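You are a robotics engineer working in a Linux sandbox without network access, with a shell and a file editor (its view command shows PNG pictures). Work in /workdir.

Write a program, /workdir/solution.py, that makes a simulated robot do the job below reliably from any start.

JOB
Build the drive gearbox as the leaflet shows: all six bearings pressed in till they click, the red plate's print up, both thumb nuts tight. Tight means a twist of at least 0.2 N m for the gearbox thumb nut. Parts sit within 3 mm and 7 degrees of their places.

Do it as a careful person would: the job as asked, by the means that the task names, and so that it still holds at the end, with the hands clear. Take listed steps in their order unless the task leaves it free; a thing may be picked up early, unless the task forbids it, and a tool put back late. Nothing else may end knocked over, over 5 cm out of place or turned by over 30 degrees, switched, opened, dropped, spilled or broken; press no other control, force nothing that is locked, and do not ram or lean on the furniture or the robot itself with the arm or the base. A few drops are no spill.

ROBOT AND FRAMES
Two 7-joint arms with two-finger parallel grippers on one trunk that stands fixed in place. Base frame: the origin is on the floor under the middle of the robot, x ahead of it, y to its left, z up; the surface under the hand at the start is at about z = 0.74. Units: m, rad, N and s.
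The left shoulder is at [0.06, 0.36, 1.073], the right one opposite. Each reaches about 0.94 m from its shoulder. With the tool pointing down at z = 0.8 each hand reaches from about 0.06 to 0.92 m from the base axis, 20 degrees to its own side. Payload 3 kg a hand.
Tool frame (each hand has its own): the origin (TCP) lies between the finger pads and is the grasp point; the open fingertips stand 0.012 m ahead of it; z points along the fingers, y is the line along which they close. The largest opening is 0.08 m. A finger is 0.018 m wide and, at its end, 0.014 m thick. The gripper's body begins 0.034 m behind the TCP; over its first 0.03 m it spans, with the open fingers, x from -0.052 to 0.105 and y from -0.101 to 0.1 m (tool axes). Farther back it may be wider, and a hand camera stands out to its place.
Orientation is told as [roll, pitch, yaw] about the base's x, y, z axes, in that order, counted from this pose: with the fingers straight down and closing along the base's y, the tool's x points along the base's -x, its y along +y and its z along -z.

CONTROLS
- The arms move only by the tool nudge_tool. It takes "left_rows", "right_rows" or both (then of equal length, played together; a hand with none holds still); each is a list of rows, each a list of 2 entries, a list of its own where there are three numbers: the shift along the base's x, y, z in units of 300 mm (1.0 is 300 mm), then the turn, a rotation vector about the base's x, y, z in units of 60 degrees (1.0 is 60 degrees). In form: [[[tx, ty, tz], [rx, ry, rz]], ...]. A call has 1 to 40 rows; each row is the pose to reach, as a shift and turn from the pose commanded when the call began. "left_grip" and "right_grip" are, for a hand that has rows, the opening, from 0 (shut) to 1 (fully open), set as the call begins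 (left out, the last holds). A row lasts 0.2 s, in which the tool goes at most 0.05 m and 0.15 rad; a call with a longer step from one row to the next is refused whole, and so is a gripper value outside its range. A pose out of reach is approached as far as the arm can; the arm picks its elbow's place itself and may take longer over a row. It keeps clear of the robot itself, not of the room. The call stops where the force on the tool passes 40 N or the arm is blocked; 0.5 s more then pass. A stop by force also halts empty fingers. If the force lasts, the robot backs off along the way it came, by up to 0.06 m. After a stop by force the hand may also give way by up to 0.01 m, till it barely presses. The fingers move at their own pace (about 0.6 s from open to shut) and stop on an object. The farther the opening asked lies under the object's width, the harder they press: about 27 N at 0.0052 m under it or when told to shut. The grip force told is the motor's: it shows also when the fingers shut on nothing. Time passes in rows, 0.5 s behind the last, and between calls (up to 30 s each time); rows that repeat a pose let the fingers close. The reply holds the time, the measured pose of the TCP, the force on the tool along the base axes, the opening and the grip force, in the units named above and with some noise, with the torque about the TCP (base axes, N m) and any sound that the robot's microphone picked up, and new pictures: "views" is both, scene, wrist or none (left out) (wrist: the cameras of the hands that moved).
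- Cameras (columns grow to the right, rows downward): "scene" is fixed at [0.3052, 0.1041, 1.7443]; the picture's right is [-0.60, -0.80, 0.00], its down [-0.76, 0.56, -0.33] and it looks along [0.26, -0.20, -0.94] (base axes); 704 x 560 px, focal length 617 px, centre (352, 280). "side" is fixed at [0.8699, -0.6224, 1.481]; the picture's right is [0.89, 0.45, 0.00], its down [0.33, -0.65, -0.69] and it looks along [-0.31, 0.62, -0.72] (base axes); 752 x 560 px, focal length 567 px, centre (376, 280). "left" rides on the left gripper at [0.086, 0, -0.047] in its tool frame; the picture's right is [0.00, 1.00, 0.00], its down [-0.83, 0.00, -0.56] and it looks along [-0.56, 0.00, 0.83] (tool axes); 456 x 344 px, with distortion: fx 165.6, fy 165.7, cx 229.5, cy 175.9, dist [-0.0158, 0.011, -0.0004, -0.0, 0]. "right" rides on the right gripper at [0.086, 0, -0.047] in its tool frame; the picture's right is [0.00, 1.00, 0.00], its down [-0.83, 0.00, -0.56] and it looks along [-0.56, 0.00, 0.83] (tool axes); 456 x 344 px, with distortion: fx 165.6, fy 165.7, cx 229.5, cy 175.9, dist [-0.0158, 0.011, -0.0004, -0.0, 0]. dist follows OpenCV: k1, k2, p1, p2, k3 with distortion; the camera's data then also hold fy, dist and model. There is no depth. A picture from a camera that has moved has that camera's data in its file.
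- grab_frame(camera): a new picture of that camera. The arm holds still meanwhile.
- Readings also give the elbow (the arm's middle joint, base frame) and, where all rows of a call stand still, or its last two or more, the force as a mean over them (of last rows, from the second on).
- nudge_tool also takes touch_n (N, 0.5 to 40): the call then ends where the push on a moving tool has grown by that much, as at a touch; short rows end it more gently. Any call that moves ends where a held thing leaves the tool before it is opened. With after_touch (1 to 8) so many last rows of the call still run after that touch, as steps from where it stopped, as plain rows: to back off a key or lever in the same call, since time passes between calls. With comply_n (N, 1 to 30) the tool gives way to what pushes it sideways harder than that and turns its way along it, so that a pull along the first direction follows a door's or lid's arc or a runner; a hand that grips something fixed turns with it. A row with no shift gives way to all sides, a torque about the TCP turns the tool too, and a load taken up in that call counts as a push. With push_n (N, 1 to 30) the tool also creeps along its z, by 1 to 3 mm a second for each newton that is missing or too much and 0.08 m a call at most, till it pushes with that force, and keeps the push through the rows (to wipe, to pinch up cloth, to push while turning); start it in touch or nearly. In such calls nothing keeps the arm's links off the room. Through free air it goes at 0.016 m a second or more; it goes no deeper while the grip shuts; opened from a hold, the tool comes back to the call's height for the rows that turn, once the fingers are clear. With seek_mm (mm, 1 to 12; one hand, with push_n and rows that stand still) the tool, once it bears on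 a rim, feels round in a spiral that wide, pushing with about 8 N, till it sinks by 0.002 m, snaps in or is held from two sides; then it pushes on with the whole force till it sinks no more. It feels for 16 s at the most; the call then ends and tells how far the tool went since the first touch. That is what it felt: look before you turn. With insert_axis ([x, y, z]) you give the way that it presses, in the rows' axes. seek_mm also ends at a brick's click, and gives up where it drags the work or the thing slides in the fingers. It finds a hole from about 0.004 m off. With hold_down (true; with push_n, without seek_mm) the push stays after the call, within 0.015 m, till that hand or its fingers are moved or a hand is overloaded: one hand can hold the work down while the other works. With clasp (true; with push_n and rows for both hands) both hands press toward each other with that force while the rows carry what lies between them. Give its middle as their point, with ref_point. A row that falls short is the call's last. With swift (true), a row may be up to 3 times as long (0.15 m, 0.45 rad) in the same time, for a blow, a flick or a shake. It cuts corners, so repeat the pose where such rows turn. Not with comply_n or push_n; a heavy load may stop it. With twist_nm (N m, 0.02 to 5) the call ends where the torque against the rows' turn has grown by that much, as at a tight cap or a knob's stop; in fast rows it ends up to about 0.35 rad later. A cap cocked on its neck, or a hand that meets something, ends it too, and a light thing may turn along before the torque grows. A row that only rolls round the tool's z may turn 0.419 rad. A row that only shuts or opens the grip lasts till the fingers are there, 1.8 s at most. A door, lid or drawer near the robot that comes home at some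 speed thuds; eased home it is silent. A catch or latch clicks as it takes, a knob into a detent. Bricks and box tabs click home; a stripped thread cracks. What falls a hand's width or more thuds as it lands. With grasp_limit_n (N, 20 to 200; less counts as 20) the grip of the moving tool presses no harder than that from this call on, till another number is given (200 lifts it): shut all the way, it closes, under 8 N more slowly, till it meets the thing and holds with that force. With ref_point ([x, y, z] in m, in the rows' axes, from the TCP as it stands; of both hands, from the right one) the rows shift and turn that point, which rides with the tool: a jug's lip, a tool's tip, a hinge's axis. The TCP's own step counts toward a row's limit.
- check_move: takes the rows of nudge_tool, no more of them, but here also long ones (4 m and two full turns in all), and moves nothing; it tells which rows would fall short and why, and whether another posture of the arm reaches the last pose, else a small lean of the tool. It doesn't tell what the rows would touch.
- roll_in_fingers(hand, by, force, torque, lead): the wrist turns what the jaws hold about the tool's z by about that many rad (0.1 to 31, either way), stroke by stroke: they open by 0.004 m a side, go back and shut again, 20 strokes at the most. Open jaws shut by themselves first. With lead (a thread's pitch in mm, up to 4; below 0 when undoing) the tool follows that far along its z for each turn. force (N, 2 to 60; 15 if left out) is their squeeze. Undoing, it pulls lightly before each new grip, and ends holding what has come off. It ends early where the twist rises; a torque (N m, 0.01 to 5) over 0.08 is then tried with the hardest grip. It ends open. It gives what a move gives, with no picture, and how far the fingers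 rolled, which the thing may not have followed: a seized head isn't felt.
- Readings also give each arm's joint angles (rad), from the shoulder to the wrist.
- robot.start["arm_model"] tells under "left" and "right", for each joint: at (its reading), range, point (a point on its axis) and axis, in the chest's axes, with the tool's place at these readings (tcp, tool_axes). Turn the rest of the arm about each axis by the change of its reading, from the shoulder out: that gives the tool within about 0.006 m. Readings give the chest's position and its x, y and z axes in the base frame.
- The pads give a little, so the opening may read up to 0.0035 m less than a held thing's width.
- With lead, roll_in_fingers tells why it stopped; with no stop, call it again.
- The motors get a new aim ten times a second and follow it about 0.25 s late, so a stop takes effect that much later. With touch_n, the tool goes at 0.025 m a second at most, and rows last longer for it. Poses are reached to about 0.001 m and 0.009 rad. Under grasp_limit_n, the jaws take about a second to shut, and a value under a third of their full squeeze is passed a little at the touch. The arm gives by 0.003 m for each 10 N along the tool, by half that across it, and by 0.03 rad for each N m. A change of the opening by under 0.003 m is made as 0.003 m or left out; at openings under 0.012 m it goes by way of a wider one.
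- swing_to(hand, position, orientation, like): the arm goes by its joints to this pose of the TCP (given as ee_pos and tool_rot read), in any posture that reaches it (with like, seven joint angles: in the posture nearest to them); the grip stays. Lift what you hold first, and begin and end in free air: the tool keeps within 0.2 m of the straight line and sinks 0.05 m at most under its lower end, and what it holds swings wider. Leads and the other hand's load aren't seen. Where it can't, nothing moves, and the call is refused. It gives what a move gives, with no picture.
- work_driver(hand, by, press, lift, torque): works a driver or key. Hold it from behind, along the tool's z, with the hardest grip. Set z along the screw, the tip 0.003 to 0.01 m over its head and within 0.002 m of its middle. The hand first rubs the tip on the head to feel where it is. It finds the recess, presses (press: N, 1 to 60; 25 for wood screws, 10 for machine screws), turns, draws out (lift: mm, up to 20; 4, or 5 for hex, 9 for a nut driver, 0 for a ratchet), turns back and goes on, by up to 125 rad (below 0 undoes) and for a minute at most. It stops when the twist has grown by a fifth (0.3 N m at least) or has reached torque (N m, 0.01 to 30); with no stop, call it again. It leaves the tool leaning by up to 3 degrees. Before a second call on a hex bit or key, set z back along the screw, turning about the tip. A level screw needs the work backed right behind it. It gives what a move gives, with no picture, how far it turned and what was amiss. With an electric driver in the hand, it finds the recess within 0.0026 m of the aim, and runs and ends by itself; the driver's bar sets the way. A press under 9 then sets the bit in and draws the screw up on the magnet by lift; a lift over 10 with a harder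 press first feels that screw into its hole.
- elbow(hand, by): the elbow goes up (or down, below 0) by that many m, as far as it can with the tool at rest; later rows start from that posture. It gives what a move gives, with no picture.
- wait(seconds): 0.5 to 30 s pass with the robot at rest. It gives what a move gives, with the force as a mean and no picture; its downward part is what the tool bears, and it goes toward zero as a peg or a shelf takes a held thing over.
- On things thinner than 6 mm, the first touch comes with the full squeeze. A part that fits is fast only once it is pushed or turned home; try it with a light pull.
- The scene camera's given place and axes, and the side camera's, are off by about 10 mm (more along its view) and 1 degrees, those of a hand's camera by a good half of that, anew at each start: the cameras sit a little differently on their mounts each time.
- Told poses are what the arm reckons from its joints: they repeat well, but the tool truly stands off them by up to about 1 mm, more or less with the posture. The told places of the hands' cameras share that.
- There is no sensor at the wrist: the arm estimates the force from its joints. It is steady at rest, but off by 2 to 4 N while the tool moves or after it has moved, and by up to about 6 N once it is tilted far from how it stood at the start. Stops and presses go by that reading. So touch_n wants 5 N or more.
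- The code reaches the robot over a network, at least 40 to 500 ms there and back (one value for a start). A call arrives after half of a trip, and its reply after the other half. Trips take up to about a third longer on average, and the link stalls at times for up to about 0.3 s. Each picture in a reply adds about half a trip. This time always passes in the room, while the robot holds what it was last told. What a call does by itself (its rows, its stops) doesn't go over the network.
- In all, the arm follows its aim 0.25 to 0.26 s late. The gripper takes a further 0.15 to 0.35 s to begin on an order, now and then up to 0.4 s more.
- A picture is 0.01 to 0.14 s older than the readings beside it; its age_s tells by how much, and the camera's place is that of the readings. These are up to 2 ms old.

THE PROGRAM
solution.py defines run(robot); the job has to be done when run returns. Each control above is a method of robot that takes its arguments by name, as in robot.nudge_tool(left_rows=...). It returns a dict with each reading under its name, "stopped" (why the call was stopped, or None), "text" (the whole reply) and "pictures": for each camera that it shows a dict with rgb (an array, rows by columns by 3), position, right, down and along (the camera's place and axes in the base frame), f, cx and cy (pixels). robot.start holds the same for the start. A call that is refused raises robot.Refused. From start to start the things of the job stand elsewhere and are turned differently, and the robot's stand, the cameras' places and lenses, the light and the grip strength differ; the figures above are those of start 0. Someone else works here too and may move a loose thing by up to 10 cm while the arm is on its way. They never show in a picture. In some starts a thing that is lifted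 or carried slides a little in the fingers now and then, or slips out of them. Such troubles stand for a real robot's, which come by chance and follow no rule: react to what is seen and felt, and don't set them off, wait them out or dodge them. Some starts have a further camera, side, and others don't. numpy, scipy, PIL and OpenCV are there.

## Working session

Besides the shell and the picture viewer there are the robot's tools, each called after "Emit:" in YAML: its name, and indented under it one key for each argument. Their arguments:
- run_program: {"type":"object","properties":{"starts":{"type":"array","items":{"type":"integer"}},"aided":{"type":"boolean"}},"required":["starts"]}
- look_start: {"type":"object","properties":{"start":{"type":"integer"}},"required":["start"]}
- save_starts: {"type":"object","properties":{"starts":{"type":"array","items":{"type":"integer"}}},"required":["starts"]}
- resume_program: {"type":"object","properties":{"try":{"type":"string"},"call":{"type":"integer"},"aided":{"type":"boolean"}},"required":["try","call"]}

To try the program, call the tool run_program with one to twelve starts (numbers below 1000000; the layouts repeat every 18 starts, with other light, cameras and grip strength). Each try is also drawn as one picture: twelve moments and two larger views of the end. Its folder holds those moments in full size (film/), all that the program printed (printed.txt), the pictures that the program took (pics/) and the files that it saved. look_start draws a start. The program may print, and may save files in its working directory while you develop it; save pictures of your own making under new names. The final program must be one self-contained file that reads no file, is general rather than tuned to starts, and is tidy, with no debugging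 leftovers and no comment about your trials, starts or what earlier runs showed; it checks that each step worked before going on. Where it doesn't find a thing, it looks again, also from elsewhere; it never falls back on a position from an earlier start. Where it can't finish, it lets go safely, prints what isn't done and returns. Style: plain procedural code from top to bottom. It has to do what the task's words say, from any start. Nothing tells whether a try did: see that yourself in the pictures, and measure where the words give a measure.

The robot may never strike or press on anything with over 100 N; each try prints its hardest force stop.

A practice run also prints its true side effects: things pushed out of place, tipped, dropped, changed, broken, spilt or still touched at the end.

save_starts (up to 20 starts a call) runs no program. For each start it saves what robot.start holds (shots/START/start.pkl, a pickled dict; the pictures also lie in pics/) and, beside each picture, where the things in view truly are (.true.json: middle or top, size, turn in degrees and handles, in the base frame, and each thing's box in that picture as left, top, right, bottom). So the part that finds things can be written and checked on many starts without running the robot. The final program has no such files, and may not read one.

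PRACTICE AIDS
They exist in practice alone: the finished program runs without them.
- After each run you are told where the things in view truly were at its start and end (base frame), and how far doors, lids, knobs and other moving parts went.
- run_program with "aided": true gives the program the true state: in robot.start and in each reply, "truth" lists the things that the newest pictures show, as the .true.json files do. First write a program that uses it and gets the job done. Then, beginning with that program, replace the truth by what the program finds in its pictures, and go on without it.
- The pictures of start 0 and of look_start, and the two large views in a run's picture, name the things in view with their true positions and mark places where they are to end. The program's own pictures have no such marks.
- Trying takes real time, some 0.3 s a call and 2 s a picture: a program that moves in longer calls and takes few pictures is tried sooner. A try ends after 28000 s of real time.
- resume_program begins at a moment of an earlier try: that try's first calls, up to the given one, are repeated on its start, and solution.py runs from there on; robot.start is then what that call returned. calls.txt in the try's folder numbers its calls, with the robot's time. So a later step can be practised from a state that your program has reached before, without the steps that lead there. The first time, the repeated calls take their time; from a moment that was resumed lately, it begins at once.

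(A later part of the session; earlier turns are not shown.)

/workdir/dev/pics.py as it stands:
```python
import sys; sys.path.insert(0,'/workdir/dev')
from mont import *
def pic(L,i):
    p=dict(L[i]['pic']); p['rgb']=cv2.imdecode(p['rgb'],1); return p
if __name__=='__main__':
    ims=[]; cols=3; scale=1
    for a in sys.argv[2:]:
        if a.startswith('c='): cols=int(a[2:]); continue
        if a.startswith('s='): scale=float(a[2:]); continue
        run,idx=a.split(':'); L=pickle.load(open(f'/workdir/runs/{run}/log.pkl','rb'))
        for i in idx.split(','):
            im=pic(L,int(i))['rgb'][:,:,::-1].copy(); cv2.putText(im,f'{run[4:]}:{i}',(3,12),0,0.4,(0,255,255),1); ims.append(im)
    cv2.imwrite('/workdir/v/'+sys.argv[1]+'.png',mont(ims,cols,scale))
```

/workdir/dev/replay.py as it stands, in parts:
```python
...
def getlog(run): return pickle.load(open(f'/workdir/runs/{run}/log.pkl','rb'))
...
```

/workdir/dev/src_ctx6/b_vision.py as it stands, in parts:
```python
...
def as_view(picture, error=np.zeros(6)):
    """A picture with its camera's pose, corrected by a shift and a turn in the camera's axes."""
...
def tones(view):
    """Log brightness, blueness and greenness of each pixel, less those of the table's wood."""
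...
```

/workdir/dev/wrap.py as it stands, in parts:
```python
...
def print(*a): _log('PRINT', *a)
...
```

```bash
cd /workdir; cat dev/wrap.py dev/x4.py dev/lie.py dev/s.sh; cat /tmp/cfg.py; ls runs/024_start207 | head; ls runs/024_start207/pics | wc -l
```

```text
# ======== development logging (not part of the final program)
import pickle as _pk, functools as _ft, traceback as _tb, time as _tm
np.set_printoptions(precision=1, suppress=True, linewidth=200)
_out = open('out.txt', 'w'); _LOG = []; _D = SimpleNamespace(job=None, depth=0, truth=None, calls=0)
_print = print
def _t(): return _D.job.read['time'] if _D.job else 0
def _log(*a): _print('%6.1f' % _t(), '  ' * _D.depth, *a, file=_out, flush=True)
def print(*a): _log('PRINT', *a)
def _f(v):
    if isinstance(v, np.ndarray): return str(v * 1000) if v.size <= 8 else 'arr'
    if isinstance(v, (tuple, list)): return '(' + ' '.join(map(_f, v[:4])) + ')'
    if isinstance(v, (float, np.floating)): return '%.4g' % v
    if isinstance(v, SimpleNamespace):
        if hasattr(v, 'robot') or hasattr(v, 'picture'): return ''
        if hasattr(v, 'spot'): return v.kind + '@' + v.spot
        if hasattr(v, 'part'): return '%s/%s%s c%.1f' % (v.part.kind, v.hand, _f(v.pose), getattr(v, 'cost', 0))
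        if hasattr(v, 'final'): return '%s%s final %.2f c%.1f' % (v.hand, _f(v.pose), v.final, v.cost)
        if hasattr(v, 'kind'): return v.kind
        if hasattr(v, 'view'): return ''
    return '' if callable(v) else str(v)[:60]
def _wrap(name, before):
    fn = globals().get(name)
    if fn is None: return
    @_ft.wraps(fn)
    def w(*a, **k):
        if a and hasattr(a[0], 'robot'): _D.job = a[0]
        if before: _log('>', name, *[_f(x) for x in a if _f(x)]); _D.depth += 1
        try: r = fn(*a, **k)
        finally: _D.depth -= before
        if name == 'find_lie': pass
        elif not before: _log('=', name, *[_f(x) for x in a if _f(x) not in ('', 'arr')], '->', _f(r))
        elif r is not None: _log('<', name, _f(r))
        j = _D.job
        if name == 'read_scene': _log('base', _f(j.base), '|', '; '.join('%s %.0f %.0f %.2f' % (p.kind, p.pose[0] * 1e3, p.pose[1] * 1e3, p.score) for p in j.parts))
        if name in ('calibrate', 'get_bearings'): _log('errors', {k: v * 1000 for k, v in j.errors.items()})
        if name == 'take': _log('offset', _f(j.held.offset), _f(j.held.width))
        if name == 'finish': _log('DONE', len(j.done), _f(a[1]), _truth(j, a[1]))
        if name == 'find_lie': _log('LIE', a[1], r[0] * 1e3, 'tilt %.0f head %.0f score %.2f' % (np.degrees(np.arccos(np.clip(r[1][2, 2], -1, 1))), np.degrees(np.arctan2(r[1][1, 2], r[1][0, 2])), r[2]), [(t['centre'], t['tilt'], t['yaw']) for t in _D.truth or [] if t['name'].split()[-1] == a[1].split()[-1] and np.linalg.norm(t['centre'] - r[0]) < 0.03]); _LOG[-1]['lie'] = (a[1], r)
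        if name == 'survey': _dump()
        return r
    globals()[name] = w
def _truth(j, s):
    p = placed(s.at, j.base)
    return [(t['name'], t['centre'], t['foot_top_z'], t['yaw'], t['tilt']) for t in _D.truth or [] if np.hypot(*(t['centre'][:2] - p[:2])) < 0.012 and t['name'].split()[-1] in s.kind]
_seen = set()
def _new(l):
    key = ''.join(c for c in l if not c.isdigit()); new = key not in _seen or l.startswith('heard'); _seen.add(key); return new
_CAP = globals().get('_CAP', 1700)
def _dump(): _pk.dump(_LOG, open('log.pkl', 'wb'))
class _Robot:
    def __init__(s, r): s.r = r; s.start = r.start; s.Refused = r.Refused
    def __getattr__(s, n):
        def call(**k):
            if _t() > _CAP: raise RuntimeError('time cap')
            r = getattr(s.r, n)(**k); j = _D.job; _D.calls += 1
            if r.get('truth'): _D.truth = r['truth']
            if n == 'grab_frame':
                c = k['camera']; p = dict(r['pictures'][c]); p['rgb'] = cv2.imencode('.jpg', p['rgb'], [1, 98, cv2.IMWRITE_JPEG_SAMPLING_FACTOR, cv2.IMWRITE_JPEG_SAMPLING_FACTOR_444])[1]
                _LOG.append(dict(cam=c, pic=p, t=_t(), tag=_tb.extract_stack()[-3].name if c != 'scene' else 'scene', truth=r.get('truth'), err=j.errors.get(c), base=j.base, done=len(j.done),
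                                 held=j.held and (j.held.kind, j.held.offset.copy()), tool=where(j, c) if c != 'scene' else None, w=j.read.get(c + '_grip_width'), parts=[(q.kind, q.pose.copy()) for q in j.parts]))
                _log('# picture', len(_LOG) - 1, c, 'call', _D.calls)
            elif n in ('nudge_tool', 'swing_to', 'wait', 'roll_in_fingers'):
                h = k.get('hand') or ('left' if 'left_rows' in k else 'right' if 'right_rows' in k else j.busy)
                extra = [(l[:300] if _new(l) else l[:18]) for l in r['text'].split('\n') if not l.startswith(('left_', 'right_', 'chest', 'time:', 'left joints', 'right joints', 'stops so far'))]
                _log('.', h[0], len(k.get(h + '_rows', [])), {a: b for a, b in k.items() if a in ('touch_n', 'twist_nm', 'push_n')} or '', np.array(r[h + '_ee_pos']) * 1000, np.array(r[h + '_tool_rot']) * 1000,
                     'F', np.array(r[h + '_contact_force']), 'T%.2f w%.1f g%.0f' % (r[h + '_wrist_torque'][2], r[h + '_grip_width'] * 1000, r[h + '_gripper_force']), 'q', np.array(r[h + '_joint angles'])[[2, 4, 5, 6]], extra or '')
            return r
        return call
for _n in 'search survey read_scene calibrate get_bearings find_base look_at take put_down fetch aim_at enter slide_home press_bearing install tighten recover let_go look_for retrieve rescue resume finish'.split(): _wrap(_n, 1)
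for _n in 'find_part find_slab align is_seated choose choose_fetch choose_rescue free_place find_lie'.split(): _wrap(_n, 0)
_run = run
def run(robot):
    try: _run(_Robot(robot))
    except Exception: _log(_tb.format_exc()); _print(_tb.format_exc()[-60:])
    finally: _log('CPU %.0f' % _tm.process_time()); _dump()

# forced drops
_XR = SimpleNamespace(rng=None, plan=None, travels=0, seen=set())
_take, _travel, _move = take, travel, move
def take(job, grasp):
    _take(job, grasp)
    if _XR.rng is None: _XR.rng = np.random.default_rng(int(abs(job.robot.start['right_ee_pos'][0]) * 1e5))
    n = len(job.done); first = n not in _XR.seen; _XR.seen.add(n); _XR.travels = 0; r = _XR.rng
    _XR.plan = (int(r.random() < _XGLIDE) + 1, r.uniform(0.15, 1)) if first and r.random() < _XP(n) else None
def travel(job, hand, goal, opening=None, margin=10 * MM):
    global move
    _XR.travels += 1
    if not (job.held and _XR.plan and _XR.plan[0] == _XR.travels): return _travel(job, hand, goal, opening, margin)
    share = _XR.plan[1]; _XR.plan = None
    def cut(job, hand, *legs, **k):
        global move
        move = _move
        poses, slow = [job.aim[hand]], 6 if _XR.travels == 2 else 1
        for g, speed in legs:
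            c = g - poses[-1]; poses += list(np.linspace(poses[-1], g, 2 + int(slow * max(np.linalg.norm(c[:3]) / speed, np.linalg.norm(c[3:]) / 0.7) / 0.2))[1:])
        i = max(int(share * len(poses)) - 2, 1)
        move(job, hand, *[(p, 9) for p in poses[1:i]], turn_rate=9)
        move(job, hand, *[(p, 9) for p in poses[i:i + 4]], turn_rate=9, opening=job.held.width + 7 * MM, rest=1)
        _log('FORCED', job.held.kind, _XR.travels, '%.2f' % share, where(job, hand) * 1e3)
        set_fingers(job, hand, 0)
        raise Setback('forced drop')
    move = cut
    try: _travel(job, hand, goal, opening, margin)
    finally: move = _move
exec(open('/workdir/dev/replay.py').read())
import re,time
def things_at(l):
    job=SimpleNamespace(done=list(LEAFLET[:l['done']]))
    return [(built_solids(job),np.array([*l['base'][:2],TABLE,l['base'][3]]))]+[(KIT[k].shape,p) for k,p in l['parts']]
def overlay(v,kind,c,R,half=40,sc=2.5):
    m_=part_model(KIT[kind]); rims,flanks=m_.rims,m_.flanks; t=(v.eye-c)@R
    f=np.maximum(rims[:,2]@t,rims[:,3]@t)>0; ac=np.cross([0,0,1],t); ac/=np.linalg.norm(ac)
    px=project(v,c+np.vstack([rims[f,0],ac*flanks[:,:1]+flanks[:,1:]*[0,0,1]])@R.T); m=np.round(project(v,c)).astype(int).clip(-200,600)
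    if kind=='plate': half,sc=half*3,sc/3
    im=cv2.copyMakeBorder(v.picture['rgb'],500,500,500,500,0)[m[1]+500-half:m[1]+500+half,m[0]+500-half:m[0]+500+half]
    im=cv2.resize(im,(int(2*half*sc),)*2,interpolation=cv2.INTER_CUBIC)[...,::-1].copy()
    for p in (px-m+half+.5)*sc-.5: cv2.circle(im,(int(round(p[0])),int(round(p[1]))),0,(0,255,255),-1)
    return im
def truth_near(ls,kind,c):
    ts=[t for l in ls for t in l['truth'] or [] if t['name'].split()[-1]==kind.split()[-1]]
    if not ts: return None
    t=min(ts,key=lambda t:np.linalg.norm(t['centre']-c)); return t
#!/bin/sh
# s.sh RUN from to [all]  : log between sim times; compact unless 'all'
f=$(ls -d /workdir/runs/$1 | head -1)/out.txt
if [ -n "$4" ]; then awk -v a=$2 -v b=$3 '$1+0>=a && $1+0<=b' $f | grep -v '= align' | sed 's/  */ /g; s/ q \[[^]]*\]//' | cut -c1-170
else awk -v a=$2 -v b=$3 '$1+0>=a && $1+0<=b' $f | grep -E 'install|TRUTH|PRINT|height_err|fetch|recover|put_down|tighten' | grep -v '< install True' | sed 's/  */ /g' | cut -c1-200; fi

_CAP = 700; _XGLIDE = 0.35
def _XP(n): return [0.3, 0.3, 0.3, 1, 1, 1][n] if n < 6 else 0.8
calls.txt
film
film.png
log.pkl
out.txt
pics
printed.txt
solution.py
208
```

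```bash
cd /workdir; dev/s.sh 024_start207 262 360 all | grep -v "^ *[0-9.]* *# pict" | cut -c1-200 | head -90
```

```text
 262.0 LIE bearing [542.8 125.5 744.7] tilt 3 head 120 score 0.96 [([0.544, 0.126, 0.745], 0, -97.0)]
 262.0 < look_for ([542.8 125.5 744.7] arr)
 262.0 > retrieve bearing [542.8 125.5 744.7] arr
 262.0 > install bearing@OUT
 262.0 = choose bearing@OUT -> (bearing/left[ 542.8 125.5 754.5 -452.2 0. 0. ] c0.4 -0.318)
 262.0 > look_at bearing/left[ 542.8 125.5 754.5 -452.2 0. 0. ] c0.4
 262.0 . l 9 [542.7 125.7 830. ] [ 3. 0. -450.] F [ 0. 0.4 -0.4] T0.02 w39.9 g0 
 267.1 . l 1 [542.7 125.4 830.1] [ 3. 0. -449.] F [ 0.1 0.4 -0.4] T0.03 w39.9 g0 
 267.9 = find_part bearing [542.8 125.5 740. 0. ] 0.012 -> ([542.4 125.6 740. 0. ] 1.311)
 267.9 < look_at True
 267.9 > take bearing/left[ 542.8 125.5 754.5 -452.2 0. 0. ] c0.4
 267.9 . l 5 [542.3 125.4 769.4] [ 3. 2. -449.] F [1.4 2.4 0. ] T-0.14 w39.9 g0 
 269.8 . l 4 [542.2 125.6 757.4] [ 3. 2. -449.] F [1.3 1.8 0.8] T-0.02 w39.9 g0 
 271.2 . l 2 [542.6 125.6 755.3] [ 3. 0. -449.] F [0.7 0.6 0.4] T-0.12 w39.9 g0 
 272.2 . l 2 [542.5 125.6 755.1] [ 3. 0. -449.] F [0.8 0.5 0.4] T-0.13 w30.1 g34 
 273.6 offset [ -0.1 0. -15.1 449. ] 0.0301
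 273.6 . l 18 [ 523.6 -182.4 776.9] [ 2. 3. -320.] F [-2.1 1.9 -0.5] T0.07 w30.1 g34 
 277.9 > aim_at bearing@OUT
 277.9 . l 1 [ 523.7 -182.2 777. ] [ 2. 3. -318.] F [-1.9 2.1 -0.5] T0.08 w30.1 g34 
 278.7 < aim_at [ 519.9 -243.5 754. -61.5]
 278.7 > enter bearing@OUT [ 519.9 -243.5 754. -61.5] -0.318
 278.7 . l 4 [ 519.2 -243.5 781.4] [ 2. 4. -319.] F [2.4 0.9 0.7] T-0.17 w30.1 g34 
 280.7 . l 6 {'touch_n': 7} [ 519.9 -243.5 773. ] [ 2. 4. -319.] F [ 1.9 1.3 -1.1] T-0.05 w30.1 g34 
 282.5 . l 2 [ 520. -243.5 773.2] [ 1. 3. -318.] F [ 1.9 1.2 -1.3] T-0.05 w30.1 g34 
 283.5 . l 5 {'touch_n': 7} [ 520.2 -243.4 766.3] [ 1. 3. -318.] F [ 2.7 1.9 -0.9] T0.05 w30.1 g34 
 285.1 < enter True
 285.1 > slide_home bearing@OUT
 285.1 . l 1 {'touch_n': 7} [ 520.1 -243.5 766.9] [ 4. 3. -320.] F [2.5 0.2 0.2] T0.03 w30.1 g34 
 285.9 < slide_home True
 285.9 > let_go
 285.9 . l 4 [ 520.1 -243.5 767. ] [ 4. 3. -320.] F [1.9 0.4 0.4] T0.04 w39.2 g0 
 287.7 . l 2 [ 520.1 -243.4 779. ] [ 2. 4. -317.] F [-0.1 1. 0.6] T-0.05 w39.2 g0 
 288.7 > finish bearing@OUT
 288.7 > press_bearing bearing@OUT
 288.7 . l 1 [ 520.1 -243.6 781.2] [ 2. 4. -317.] F [1.1 2.8 0.8] T0.06 w39.2 g0 
 289.5 . l 2 [ 520. -243.6 781.2] [ 2. 4. -317.] F [1.3 2.9 0.8] T0.06 w0.0 g26 
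 291.1 . l 2 [ 520.1 -243.8 778.4] [ 3. 4. -320.] F [ 1.1 0.5 -2.5] T0.19 w0.0 g26 
 292.2 . l 8 {'touch_n': 7} [ 519.5 -244. 769.7] [ 3. 4. -320.] F [1.6 2. 1.2] T0.29 w0.0 g26 ['stopped in row 8 (']
 294.5 . l 9 {'touch_n': 40} [ 519.5 -244. 769.4] [ 2. 2. -318.] F [-5.2 11.2 19.1] T0.31 w0.0 g25 
 296.9 . l 4 {'touch_n': 40} [ 519.5 -244. 769.4] [ 2. 0. -318.] F [-7.4 13.8 24.5] T0.29 w0.0 g26 
 298.4 . l 4 {'touch_n': 40} [ 519.5 -244. 769.3] [ 2. 0. -318.] F [-9. 16. 28.6] T0.31 w0.0 g25 
 299.8 . l 4 {'touch_n': 40} [ 520.6 -243.9 768.3] [ 4. 4. -318.] F [1.6 2.3 1. ] T0.08 w7.7 g5 ['heard: snap', 'stopped in row 2 (left hand): the force on the tool passe
 300.8 PRINT Step 3: stopped in row 2 (left hand): the force on the tool passed its limit at 40 N (the readings are from after the stop); the commanded pose is now the me
 300.8 > recover
 300.8 . l 6 [ 520.2 -244.7 860.5] [ 4. 2. -318.] F [ 1.9 1.3 -0.4] T-0.07 w0.0 g0 
 302.6 > search bearing
 302.6 > look_for bearing [ 520. -243.5 766.9 -318. 0. 0. ] 0.56
 302.6 . l 4 [ 489.1 -203.7 979.4] [ 2. 0. -318.] F [ 1. 2.8 -0.7] T-0.25 w0.0 g0 
 304.0 . l 0 [300. 530.1 999.8] [-2. -3. -2.] F [3.2 1. 0.6] T-0.10 w0.0 g0 
 307.2 . r 10 [ 519.6 -242.7 864.4] [ -2. 2. -745.] F [-0.4 1.1 1.1] T-0.07 w0.0 g26 
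 310.3 . r 1 [ 519.5 -243. 864.5] [ 0. 0. -745.] F [-0.5 2.3 1.3] T-0.05 w0.0 g26 
 311.1 . r 10 [ 519.4 -243. 864.5] [ -2. 5. 449.] F [1.6 0.5 0.4] T-0.07 w0.0 g27 
 314.2 . r 1 [ 519.3 -242.9 864.6] [ -2. 5. 447.] F [1.5 0.7 0.3] T-0.08 w0.0 g26 
 315.1 . r 10 [ 519.1 -243. 864.8] [ 2. 1. 1653.] F [1. 2.4 0.3] T-0.10 w0.0 g27 
 318.2 . r 1 [ 519.2 -242.9 864.7] [ 2. 2. 1651.] F [1.1 2.4 0.3] T-0.09 w0.0 g26 
 319.0 . r 10 [ 519.3 -242.9 864.9] [ 0. 0. 2850.] F [-0.3 2.7 1.9] T-0.02 w0.0 g26 
 322.1 . r 1 [ 519.3 -243. 864.8] [ 0. 0. 2848.] F [-0.2 2.8 1.9] T-0.03 w0.0 g26 
 322.9 LIE bearing [ 644.4 -335.7 751.3] tilt 43 head -1 score 0.89 []
 322.9 . r 5 [ 643.7 -334.8 826. ] [ -5. 2. 2646.] F [-0.1 2.2 0.9] T-0.10 w0.0 g26 
 329.0 . r 1 [ 643.6 -334.9 826.1] [ -5. 2. 2646.] F [-0.2 2. 0.8] T-0.09 w0.0 g27 
 329.8 . r 10 [ 643.9 -334.8 826. ] [ 2. 2. 1445.] F [0.2 0.8 0.5] T-0.02 w0.0 g27 
 332.7 . r 1 [ 643.9 -334.9 826.2] [ 2. 2. 1447.] F [0.3 0.8 0.4] T-0.01 w0.0 g27 
 333.5 . r 10 [ 643.8 -335. 825.9] [ 2. -2. 242.] F [ 1.4 -0.3 3.1] T0.04 w0.0 g26 
 336.3 . r 1 [ 643.9 -335.1 826. ] [ 2. -2. 244.] F [ 1.4 -0.4 3. ] T0.04 w0.0 g27 
 337.1 . r 10 [ 643.9 -335.6 825.9] [ 0. 2. -956.] F [-0.3 1.5 2.7] T-0.01 w0.0 g27 
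 339.9 . r 1 [ 643.9 -335.6 826. ] [ 0. 2. -954.] F [-0.2 1.5 2.7] T-0.03 w0.0 g27 
 340.8 LIE bearing [ 522. -245.4 753.6] tilt 1 head 1 score 0.91 [([0.522, -0.244, 0.752], 0, -89.0)]
 340.8 < look_for ([ 522. -245.4 753.6] arr)
 340.8 > retrieve bearing [ 522. -245.4 753.6] arr
 340.8 > resume bearing@OUT 0.7491
 340.8 . r 6 [ 520.6 -246. 839.7] [ 0. 0. -324.] F [1.1 0.5 0.5] T-0.06 w38.8 g0 
 345.2 . r 8 [ 520.9 -245.5 779.9] [ 0. 2. -326.] F [ 0.4 -0.3 2. ] T0.08 w38.8 g0 
 347.4 > finish bearing@OUT
 347.4 > press_bearing bearing@OUT
 347.4 . r 1 [ 520.9 -245.4 780.1] [ 0. 2. -324.] F [ 0.5 -0.4 1.9] T0.08 w38.8 g0 
 348.2 . r 2 [ 520.9 -245.5 780.5] [ -1. 2. -319.] F [0.8 0.1 2. ] T0.06 w0.0 g27 
 349.6 . r 2 [ 520.8 -245.7 777.5] [ -1. 2. -319.] F [0.5 1.1 2.6] T0.10 w0.0 g27 
 350.6 . r 8 {'touch_n': 7} [ 521.2 -245.3 769.2] [ -1. 2. -319.] F [0.9 2.7 1.7] T0.08 w0.0 g27 ["stopped in row 8 (right hand): the force on the tool changed by as much
 353.2 . r 2 [ 521.1 -245.2 773.9] [ 0. 2. -319.] F [ 2.1 1.6 -0.8] T-0.05 w0.0 g26 
 354.2 . r 5 [ 520.8 -245.5 839.8] [ 0. 2. -319.] F [-0.2 -1.6 1.9] T-0.15 w0.0 g27 
 355.9 DONE 3 bearing@OUT [('gearbox bearing', [0.522, -0.244, 0.752], [0.748, 0.757], -89.0, 0)]
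 355.9 > install short shaft@IN
 355.9 = choose short shaft@IN -> (short shaft/right[ 628. 89.9 777. -130.1 0. 0. ] c0.0 3.081)
 355.9 > look_at short shaft/right[ 628. 89.9 777. -130.1 0. 0. ] c0.0
 355.9 . r 9 [627.3 90.2 834. ] [ -2. 5. -126.] F [ 0.6 -0.7 1.5] T0.03 w23.1 g0 
 358.5 . r 1 [627.4 90.1 834.3] [ 0. 3. -126.] F [ 0.4 -0.6 1.4] T0.01 w23.1 g0 
 359.3 = find_part short shaft [628. 89.9 740. 0. ] 0.012 -> ([629.4 89.9 740. 0. ] 1.04)
 359.3 < look_at True
 359.3 > take short shaft/right[ 628. 89.9 777. -130.1 0. 0. ] c0.0
 359.3 . r 3 [628.8 90.8 808.3] [ 0. 3. -126.] F [-0.1 2. 0.8] T0.03 w23.1 g0 
```

View /workdir/runs/024_start207/film.png

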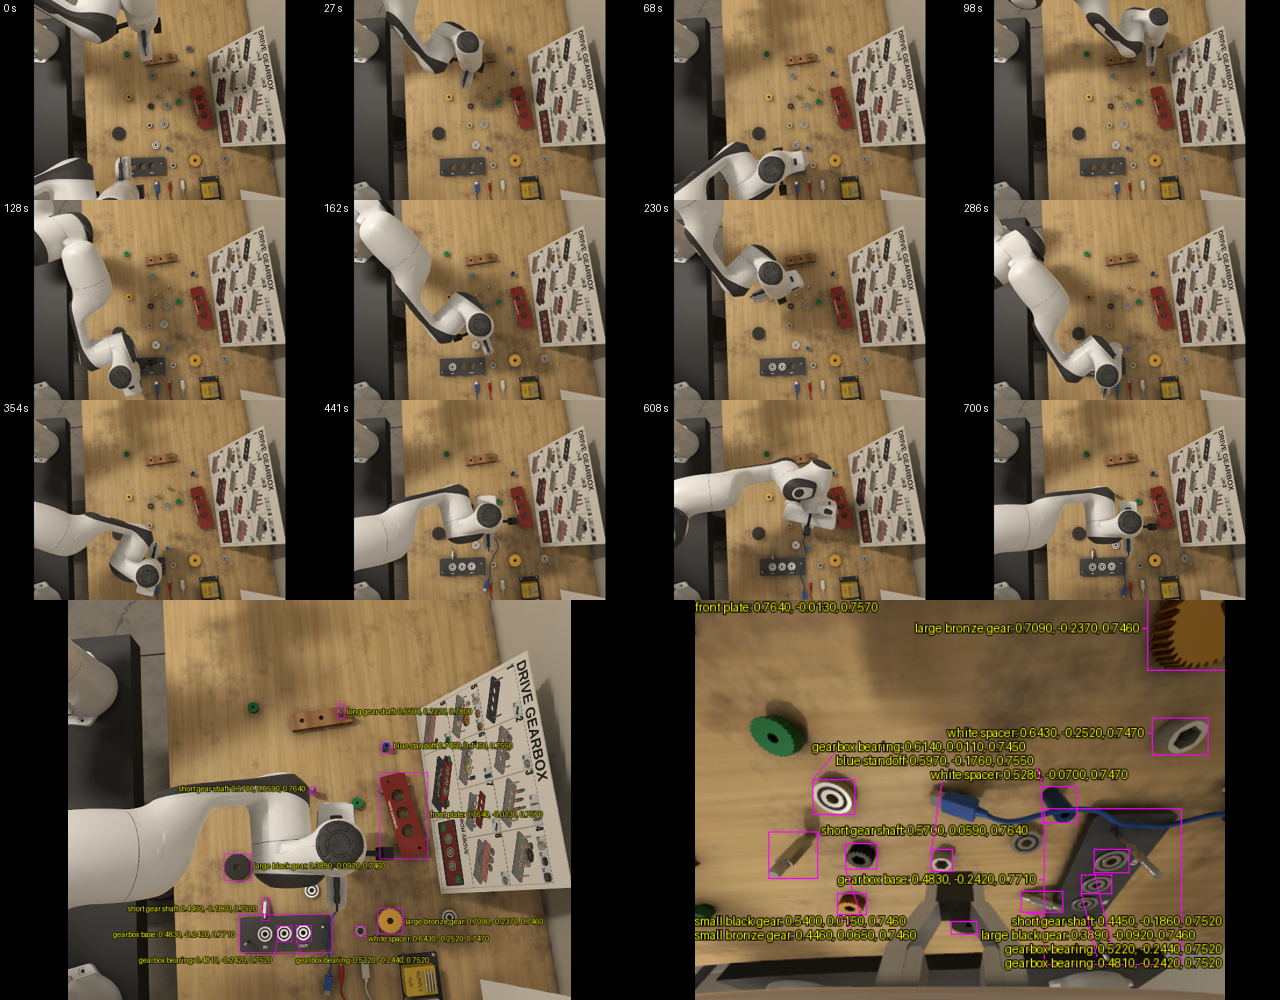

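```bash
cd /workdir; awk '$1+0>=330 && $1+0<=346' runs/024_start203/out.txt | grep -v '= align' | sed 's/  */ /g' | cut -c1-330; echo; awk '$1+0>=377 && $1+0<=412' runs/024_start203/out.txt | grep -v '= align' | sed 's/  */ /g' | cut -c1-230; grep -c "picture .* scene" runs/024_*/out.txt; cat dev/replay.py
```

```text
 330.1 . l 1 [465.3 288. 818.7] [ 2. 5. -2775.] F [-1.2 0.7 0.7] T-0.01 w0.0 g26 q [ 0.8 -0.6 0.4 -2.1] 
 331.1 # picture 43 left call 209
 331.1 LIE short shaft [465.8 286.9 746.3] tilt 89 head 11 score 0.80 [([0.466, 0.286, 0.746], 90, -79.0)]
 331.1 < look_for ([465.8 286.9 746.3] arr)
 331.1 > retrieve short shaft [465.8 286.9 746.3] arr
 331.1 > rescue short shaft [465.8 286.9 746.3] arr
 331.1 = choose_rescue short shaft [465.8 286.9 746.3] -> left[ 460.9 285.9 756.7 197.6 -523.6 0. ] final 1.07 c1.0
 331.1 . l 23 [460.7 285.2 850.4] [ 6. -524. 194.] F [-0.9 -0.3 -1.5] T-0.11 w22.0 g0 q [ 0.6 1. -0.6 -0.3] 
 339.4 . l 5 [460.8 285.5 790.8] [ 6. -522. 194.] F [-1.5 -1.1 -0.8] T-0.05 w22.0 g0 q [-0.7 -0. -0.6 0.7] ['left hand out of reach, approached as far as the arm can: row 5 (row 5: joint 6 at its end (1 is at the shoulder); short by 0.016 m and 0.0 rad)']
 341.2 PRINT Step 4: the arm fell short.
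 341.2 > recover
 341.2 . l 5 [461.3 285.4 859.8] [ 4. -520. 192.] F [-0.4 -2.1 -2.2] T-0.10 w22.0 g0 q [-1. 0.2 -0.4 0.4] 
 342.9 > search short shaft
 342.9 > look_for short shaft [465.8 286.9 746.3] 0.56
 342.9 . l 7 [466.9 286.6 865.2] [ 2. 5. 822.] F [-1.6 -1. -0.7] T-0.02 w0.0 g28 q [-1.4 0.5 0.5 0.6] 
 345.1 . l 1 [466.5 286.5 865.2] [ 2. 3. 820.] F [-1.5 -1.1 -1.1] T-0.04 w0.0 g28 q [-1.4 0.5 0.5 0.6] 
 346.0 # picture 44 left call 215
 346.0 . l 10 [466.7 286.9 865.7] [ -2. 5. -381.] F [-1.5 -0.5 0.7] T-0.15 w0.0 g28 q [-1.2 0.2 0.4 -0.3] 

 377.3 # picture 51 left call 236
 377.3 LIE short shaft [466.1 287. 746.3] tilt 89 head 12 score 0.75 [([0.466, 0.286, 0.746], 90, -79.0)]
 377.3 < look_for ([466.1 287. 746.3] arr)
 377.3 > retrieve short shaft [466.1 287. 746.3] arr
 377.3 > rescue short shaft [466.1 287. 746.3] arr
 377.3 = choose_rescue short shaft [466.1 287. 746.3] -> left[ 471. 288. 756.8 -2938.9 -523.6 0. ] final 1.04 c1.2
 377.3 . l 29 [470.9 287.6 850.4] [ 0. -519. -2941.] F [-1.8 -0.7 1.1] T0.08 w22.0 g0 q [-0.8 0.5 1.2 -3.2] 
 386.6 . l 5 [471.4 288.4 775.4] [ 0. -520. -2941.] F [-1.6 -0.2 0.8] T0.15 w22.0 g0 q [-0.7 0.6 1.1 -3.3] 
 388.3 . l 5 [471.4 287.8 760.1] [ 0. -518. -2939.] F [-1.2 1.3 2.5] T0.20 w22.0 g0 q [-0.7 0.7 1. -3.3] 
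 390.1 . l 3 [471.7 287.8 757.1] [ 0. -518. -2939.] F [-1. 1. 2.5] T0.16 w22.0 g0 q [-0.7 0.7 1. -3.3] 
 391.4 . l 2 [471.7 287.7 757.1] [ 0. -518. -2939.] F [-1.1 1.1 2.6] T0.18 w13.1 g36 q [-0.7 0.7 1. -3.3] 
 392.9 > put_down 1.037
 392.9 . l 3 [471. 288. 775.8] [ 0. -518. -2939.] F [-0.9 -0.9 -0.5] T0.04 w13.1 g36 q [-0.7 0.6 1.1 -3.3] 
 394.3 = free_place 1.037 -> [ 380. 280. 769.7 -1045. 1036.6 0. ]
 394.3 . l 17 [380.7 280.1 792.1] [ 4. 4. -1047.] F [-1.5 -0.6 0.1] T-0.05 w13.1 g36 q [-0.9 1.1 0.3 -1.6] 
 399.0 . l 9 [380.3 280.2 791.9] [ 4. 1044. -1047.] F [ 0.1 -0.9 -2.3] T0.16 w13.1 g36 q [-1. 0.3 1.3 -0.9] 
 401.5 . l 17 {'touch_n': 7} [380.1 280. 770.3] [ 4. 1042. -1047.] F [-0.1 -1.2 -0.5] T0.11 w13.1 g36 q [-1. 0.4 1.2 -0.9] ['stopped in row 17 ']
 405.6 > let_go
 405.6 . l 4 [380.1 280. 770.3] [ 4. 1042. -1039.] F [-0.7 -1.3 -1.8] T0.07 w22.1 g0 q [-1. 0.4 1.2 -0.9] 
 407.5 . l 5 [380.5 280.1 807.1] [ 3. 1040. -1038.] F [-0.3 -0.7 -3. ] T0.07 w22.1 g0 q [-1.1 0.3 1.3 -0.9] 
 409.2 < put_down [ 380.1 280. 740. 3692.6]
 409.2 . l 4 [380.3 279.7 859.9] [ 4. 1040. -1040.] F [ 0.4 -1.7 -2.5] T0.12 w22.1 g0 q [-1.2 0.2 1.4 -0.9] 
 410.8 > search short shaft
 410.8 > look_for short shaft [ 380. 280. 770.3 -1045. 1036.6 0. ] 0.56
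 410.8 . l 16 [380.8 280.2 865.2] [ 2. 2. 752.] F [-0.7 -1.3 -1. ] T-0.02 w0.0 g27 q [-1.6 1.3 1. 0.1] 
runs/024_start200/out.txt:2
runs/024_start203/out.txt:1
runs/024_start207/out.txt:1
runs/024_start210/out.txt:1
# rebuild a job from a dev log at picture index i (for offline tests)
import sys,os; sys.path.insert(0,'/workdir/dev')
from pics import *
exec(''.join(open(f).read() for f in sorted(glob.glob('/workdir/src/*.py'))))
np.set_printoptions(precision=1,suppress=True,linewidth=200)
def getlog(run): return pickle.load(open(f'/workdir/runs/{run}/log.pkl','rb'))
def job_at(L,i):
    l=L[i]; errs={}
    for m in L[:i+1]:
        if m['err'] is not None: errs[m['cam']]=m['err']
    sc=[k for k in range(i+1) if L[k]['cam']=='scene'][-1]
    job=SimpleNamespace(busy=l['cam'] if l['cam']!='scene' else None,held=None,base=l['base'],base_known=True,parts=[],misses=[],lost={},setbacks=0,random=np.random.default_rng(0),done=list(LEAFLET[:l['done']]),calibrated=['left','right'],errors=errs,aim={h:np.zeros(6) for h in SIDES},scene=pic(L,sc))
    return job
def view_at(L,i):
    l=L[i]; v=as_view(pic(L,i),l['err'])
    if l['tool'] is not None:
        v.hand=hand_mask(v,l['tool'],l.get('w') or 0.0)
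    return v
def draw(v,solids,pose,others=shape(),sc=4,half=45,centre=None):
    eye=(v.eye-pose[:3])@about_z(pose[3]); pts,_=contours(solids,eye); pts=pts[~hidden(pts,eye,np.vstack([solids,others]))]
    px=project(v,placed(pts,pose)); c=np.round(px.mean(0) if centre is None else centre).astype(int)
    im=cv2.copyMakeBorder(v.picture['rgb'],300,300,300,300,0)[c[1]+300-half:c[1]+300+half,c[0]+300-half:c[0]+300+half]
    im=cv2.resize(im,None,fx=sc,fy=sc,interpolation=cv2.INTER_CUBIC)[...,::-1].copy()
    for p in (px-c+half+.5)*sc-.5: cv2.circle(im,(int(round(p[0])),int(round(p[1]))),0,(0,255,255),-1)
    return im
```

```bash
cd /workdir; cat > dev/t22.py <<'E'
exec(open('/workdir/dev/replay.py').read())
run=sys.argv[1]; L=getlog(run); ids=[i for i,l in enumerate(L) if l['cam']=='scene']; print(ids,[L[i]['t'] for i in ids])
a,b=as_view(pic(L,ids[0])),as_view(pic(L,ids[-1]))
d=tones(b)-tones(a); print(np.median(d.reshape(-1,3),axis=0)*1e3,np.std(d[200:300,200:260].reshape(-1,3),axis=0)*1e3)
D=np.linalg.norm(d*[1,2,3],axis=2)
im=np.hstack([b.picture['rgb'][...,::-1],np.dstack([(np.clip(D/0.6,0,1)*255).astype(np.uint8)]*3)])
cv2.imwrite('/workdir/v/diff.png',im)
E
python dev/t22.py 024_start200; grep -n "picture .* scene" runs/02[0-3]_*/out.txt | awk -F: '{print $1}' | uniq -c | awk '$1>1'
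```

```text
[0, 78] [4.8, 577.0]
[-0.6  0.1 -0.1] [12.3 12.6  9.4]
     14 runs/022_start200/out.txt
      5 runs/022_start201/out.txt
     10 runs/022_start202/out.txt
     14 runs/022_start203/out.txt
      4 runs/022_start204/out.txt
      8 runs/022_start205/out.txt
      6 runs/022_start206/out.txt
      9 runs/022_start207/out.txt
      7 runs/022_start208/out.txt
     11 runs/022_start209/out.txt
      8 runs/022_start211/out.txt
```

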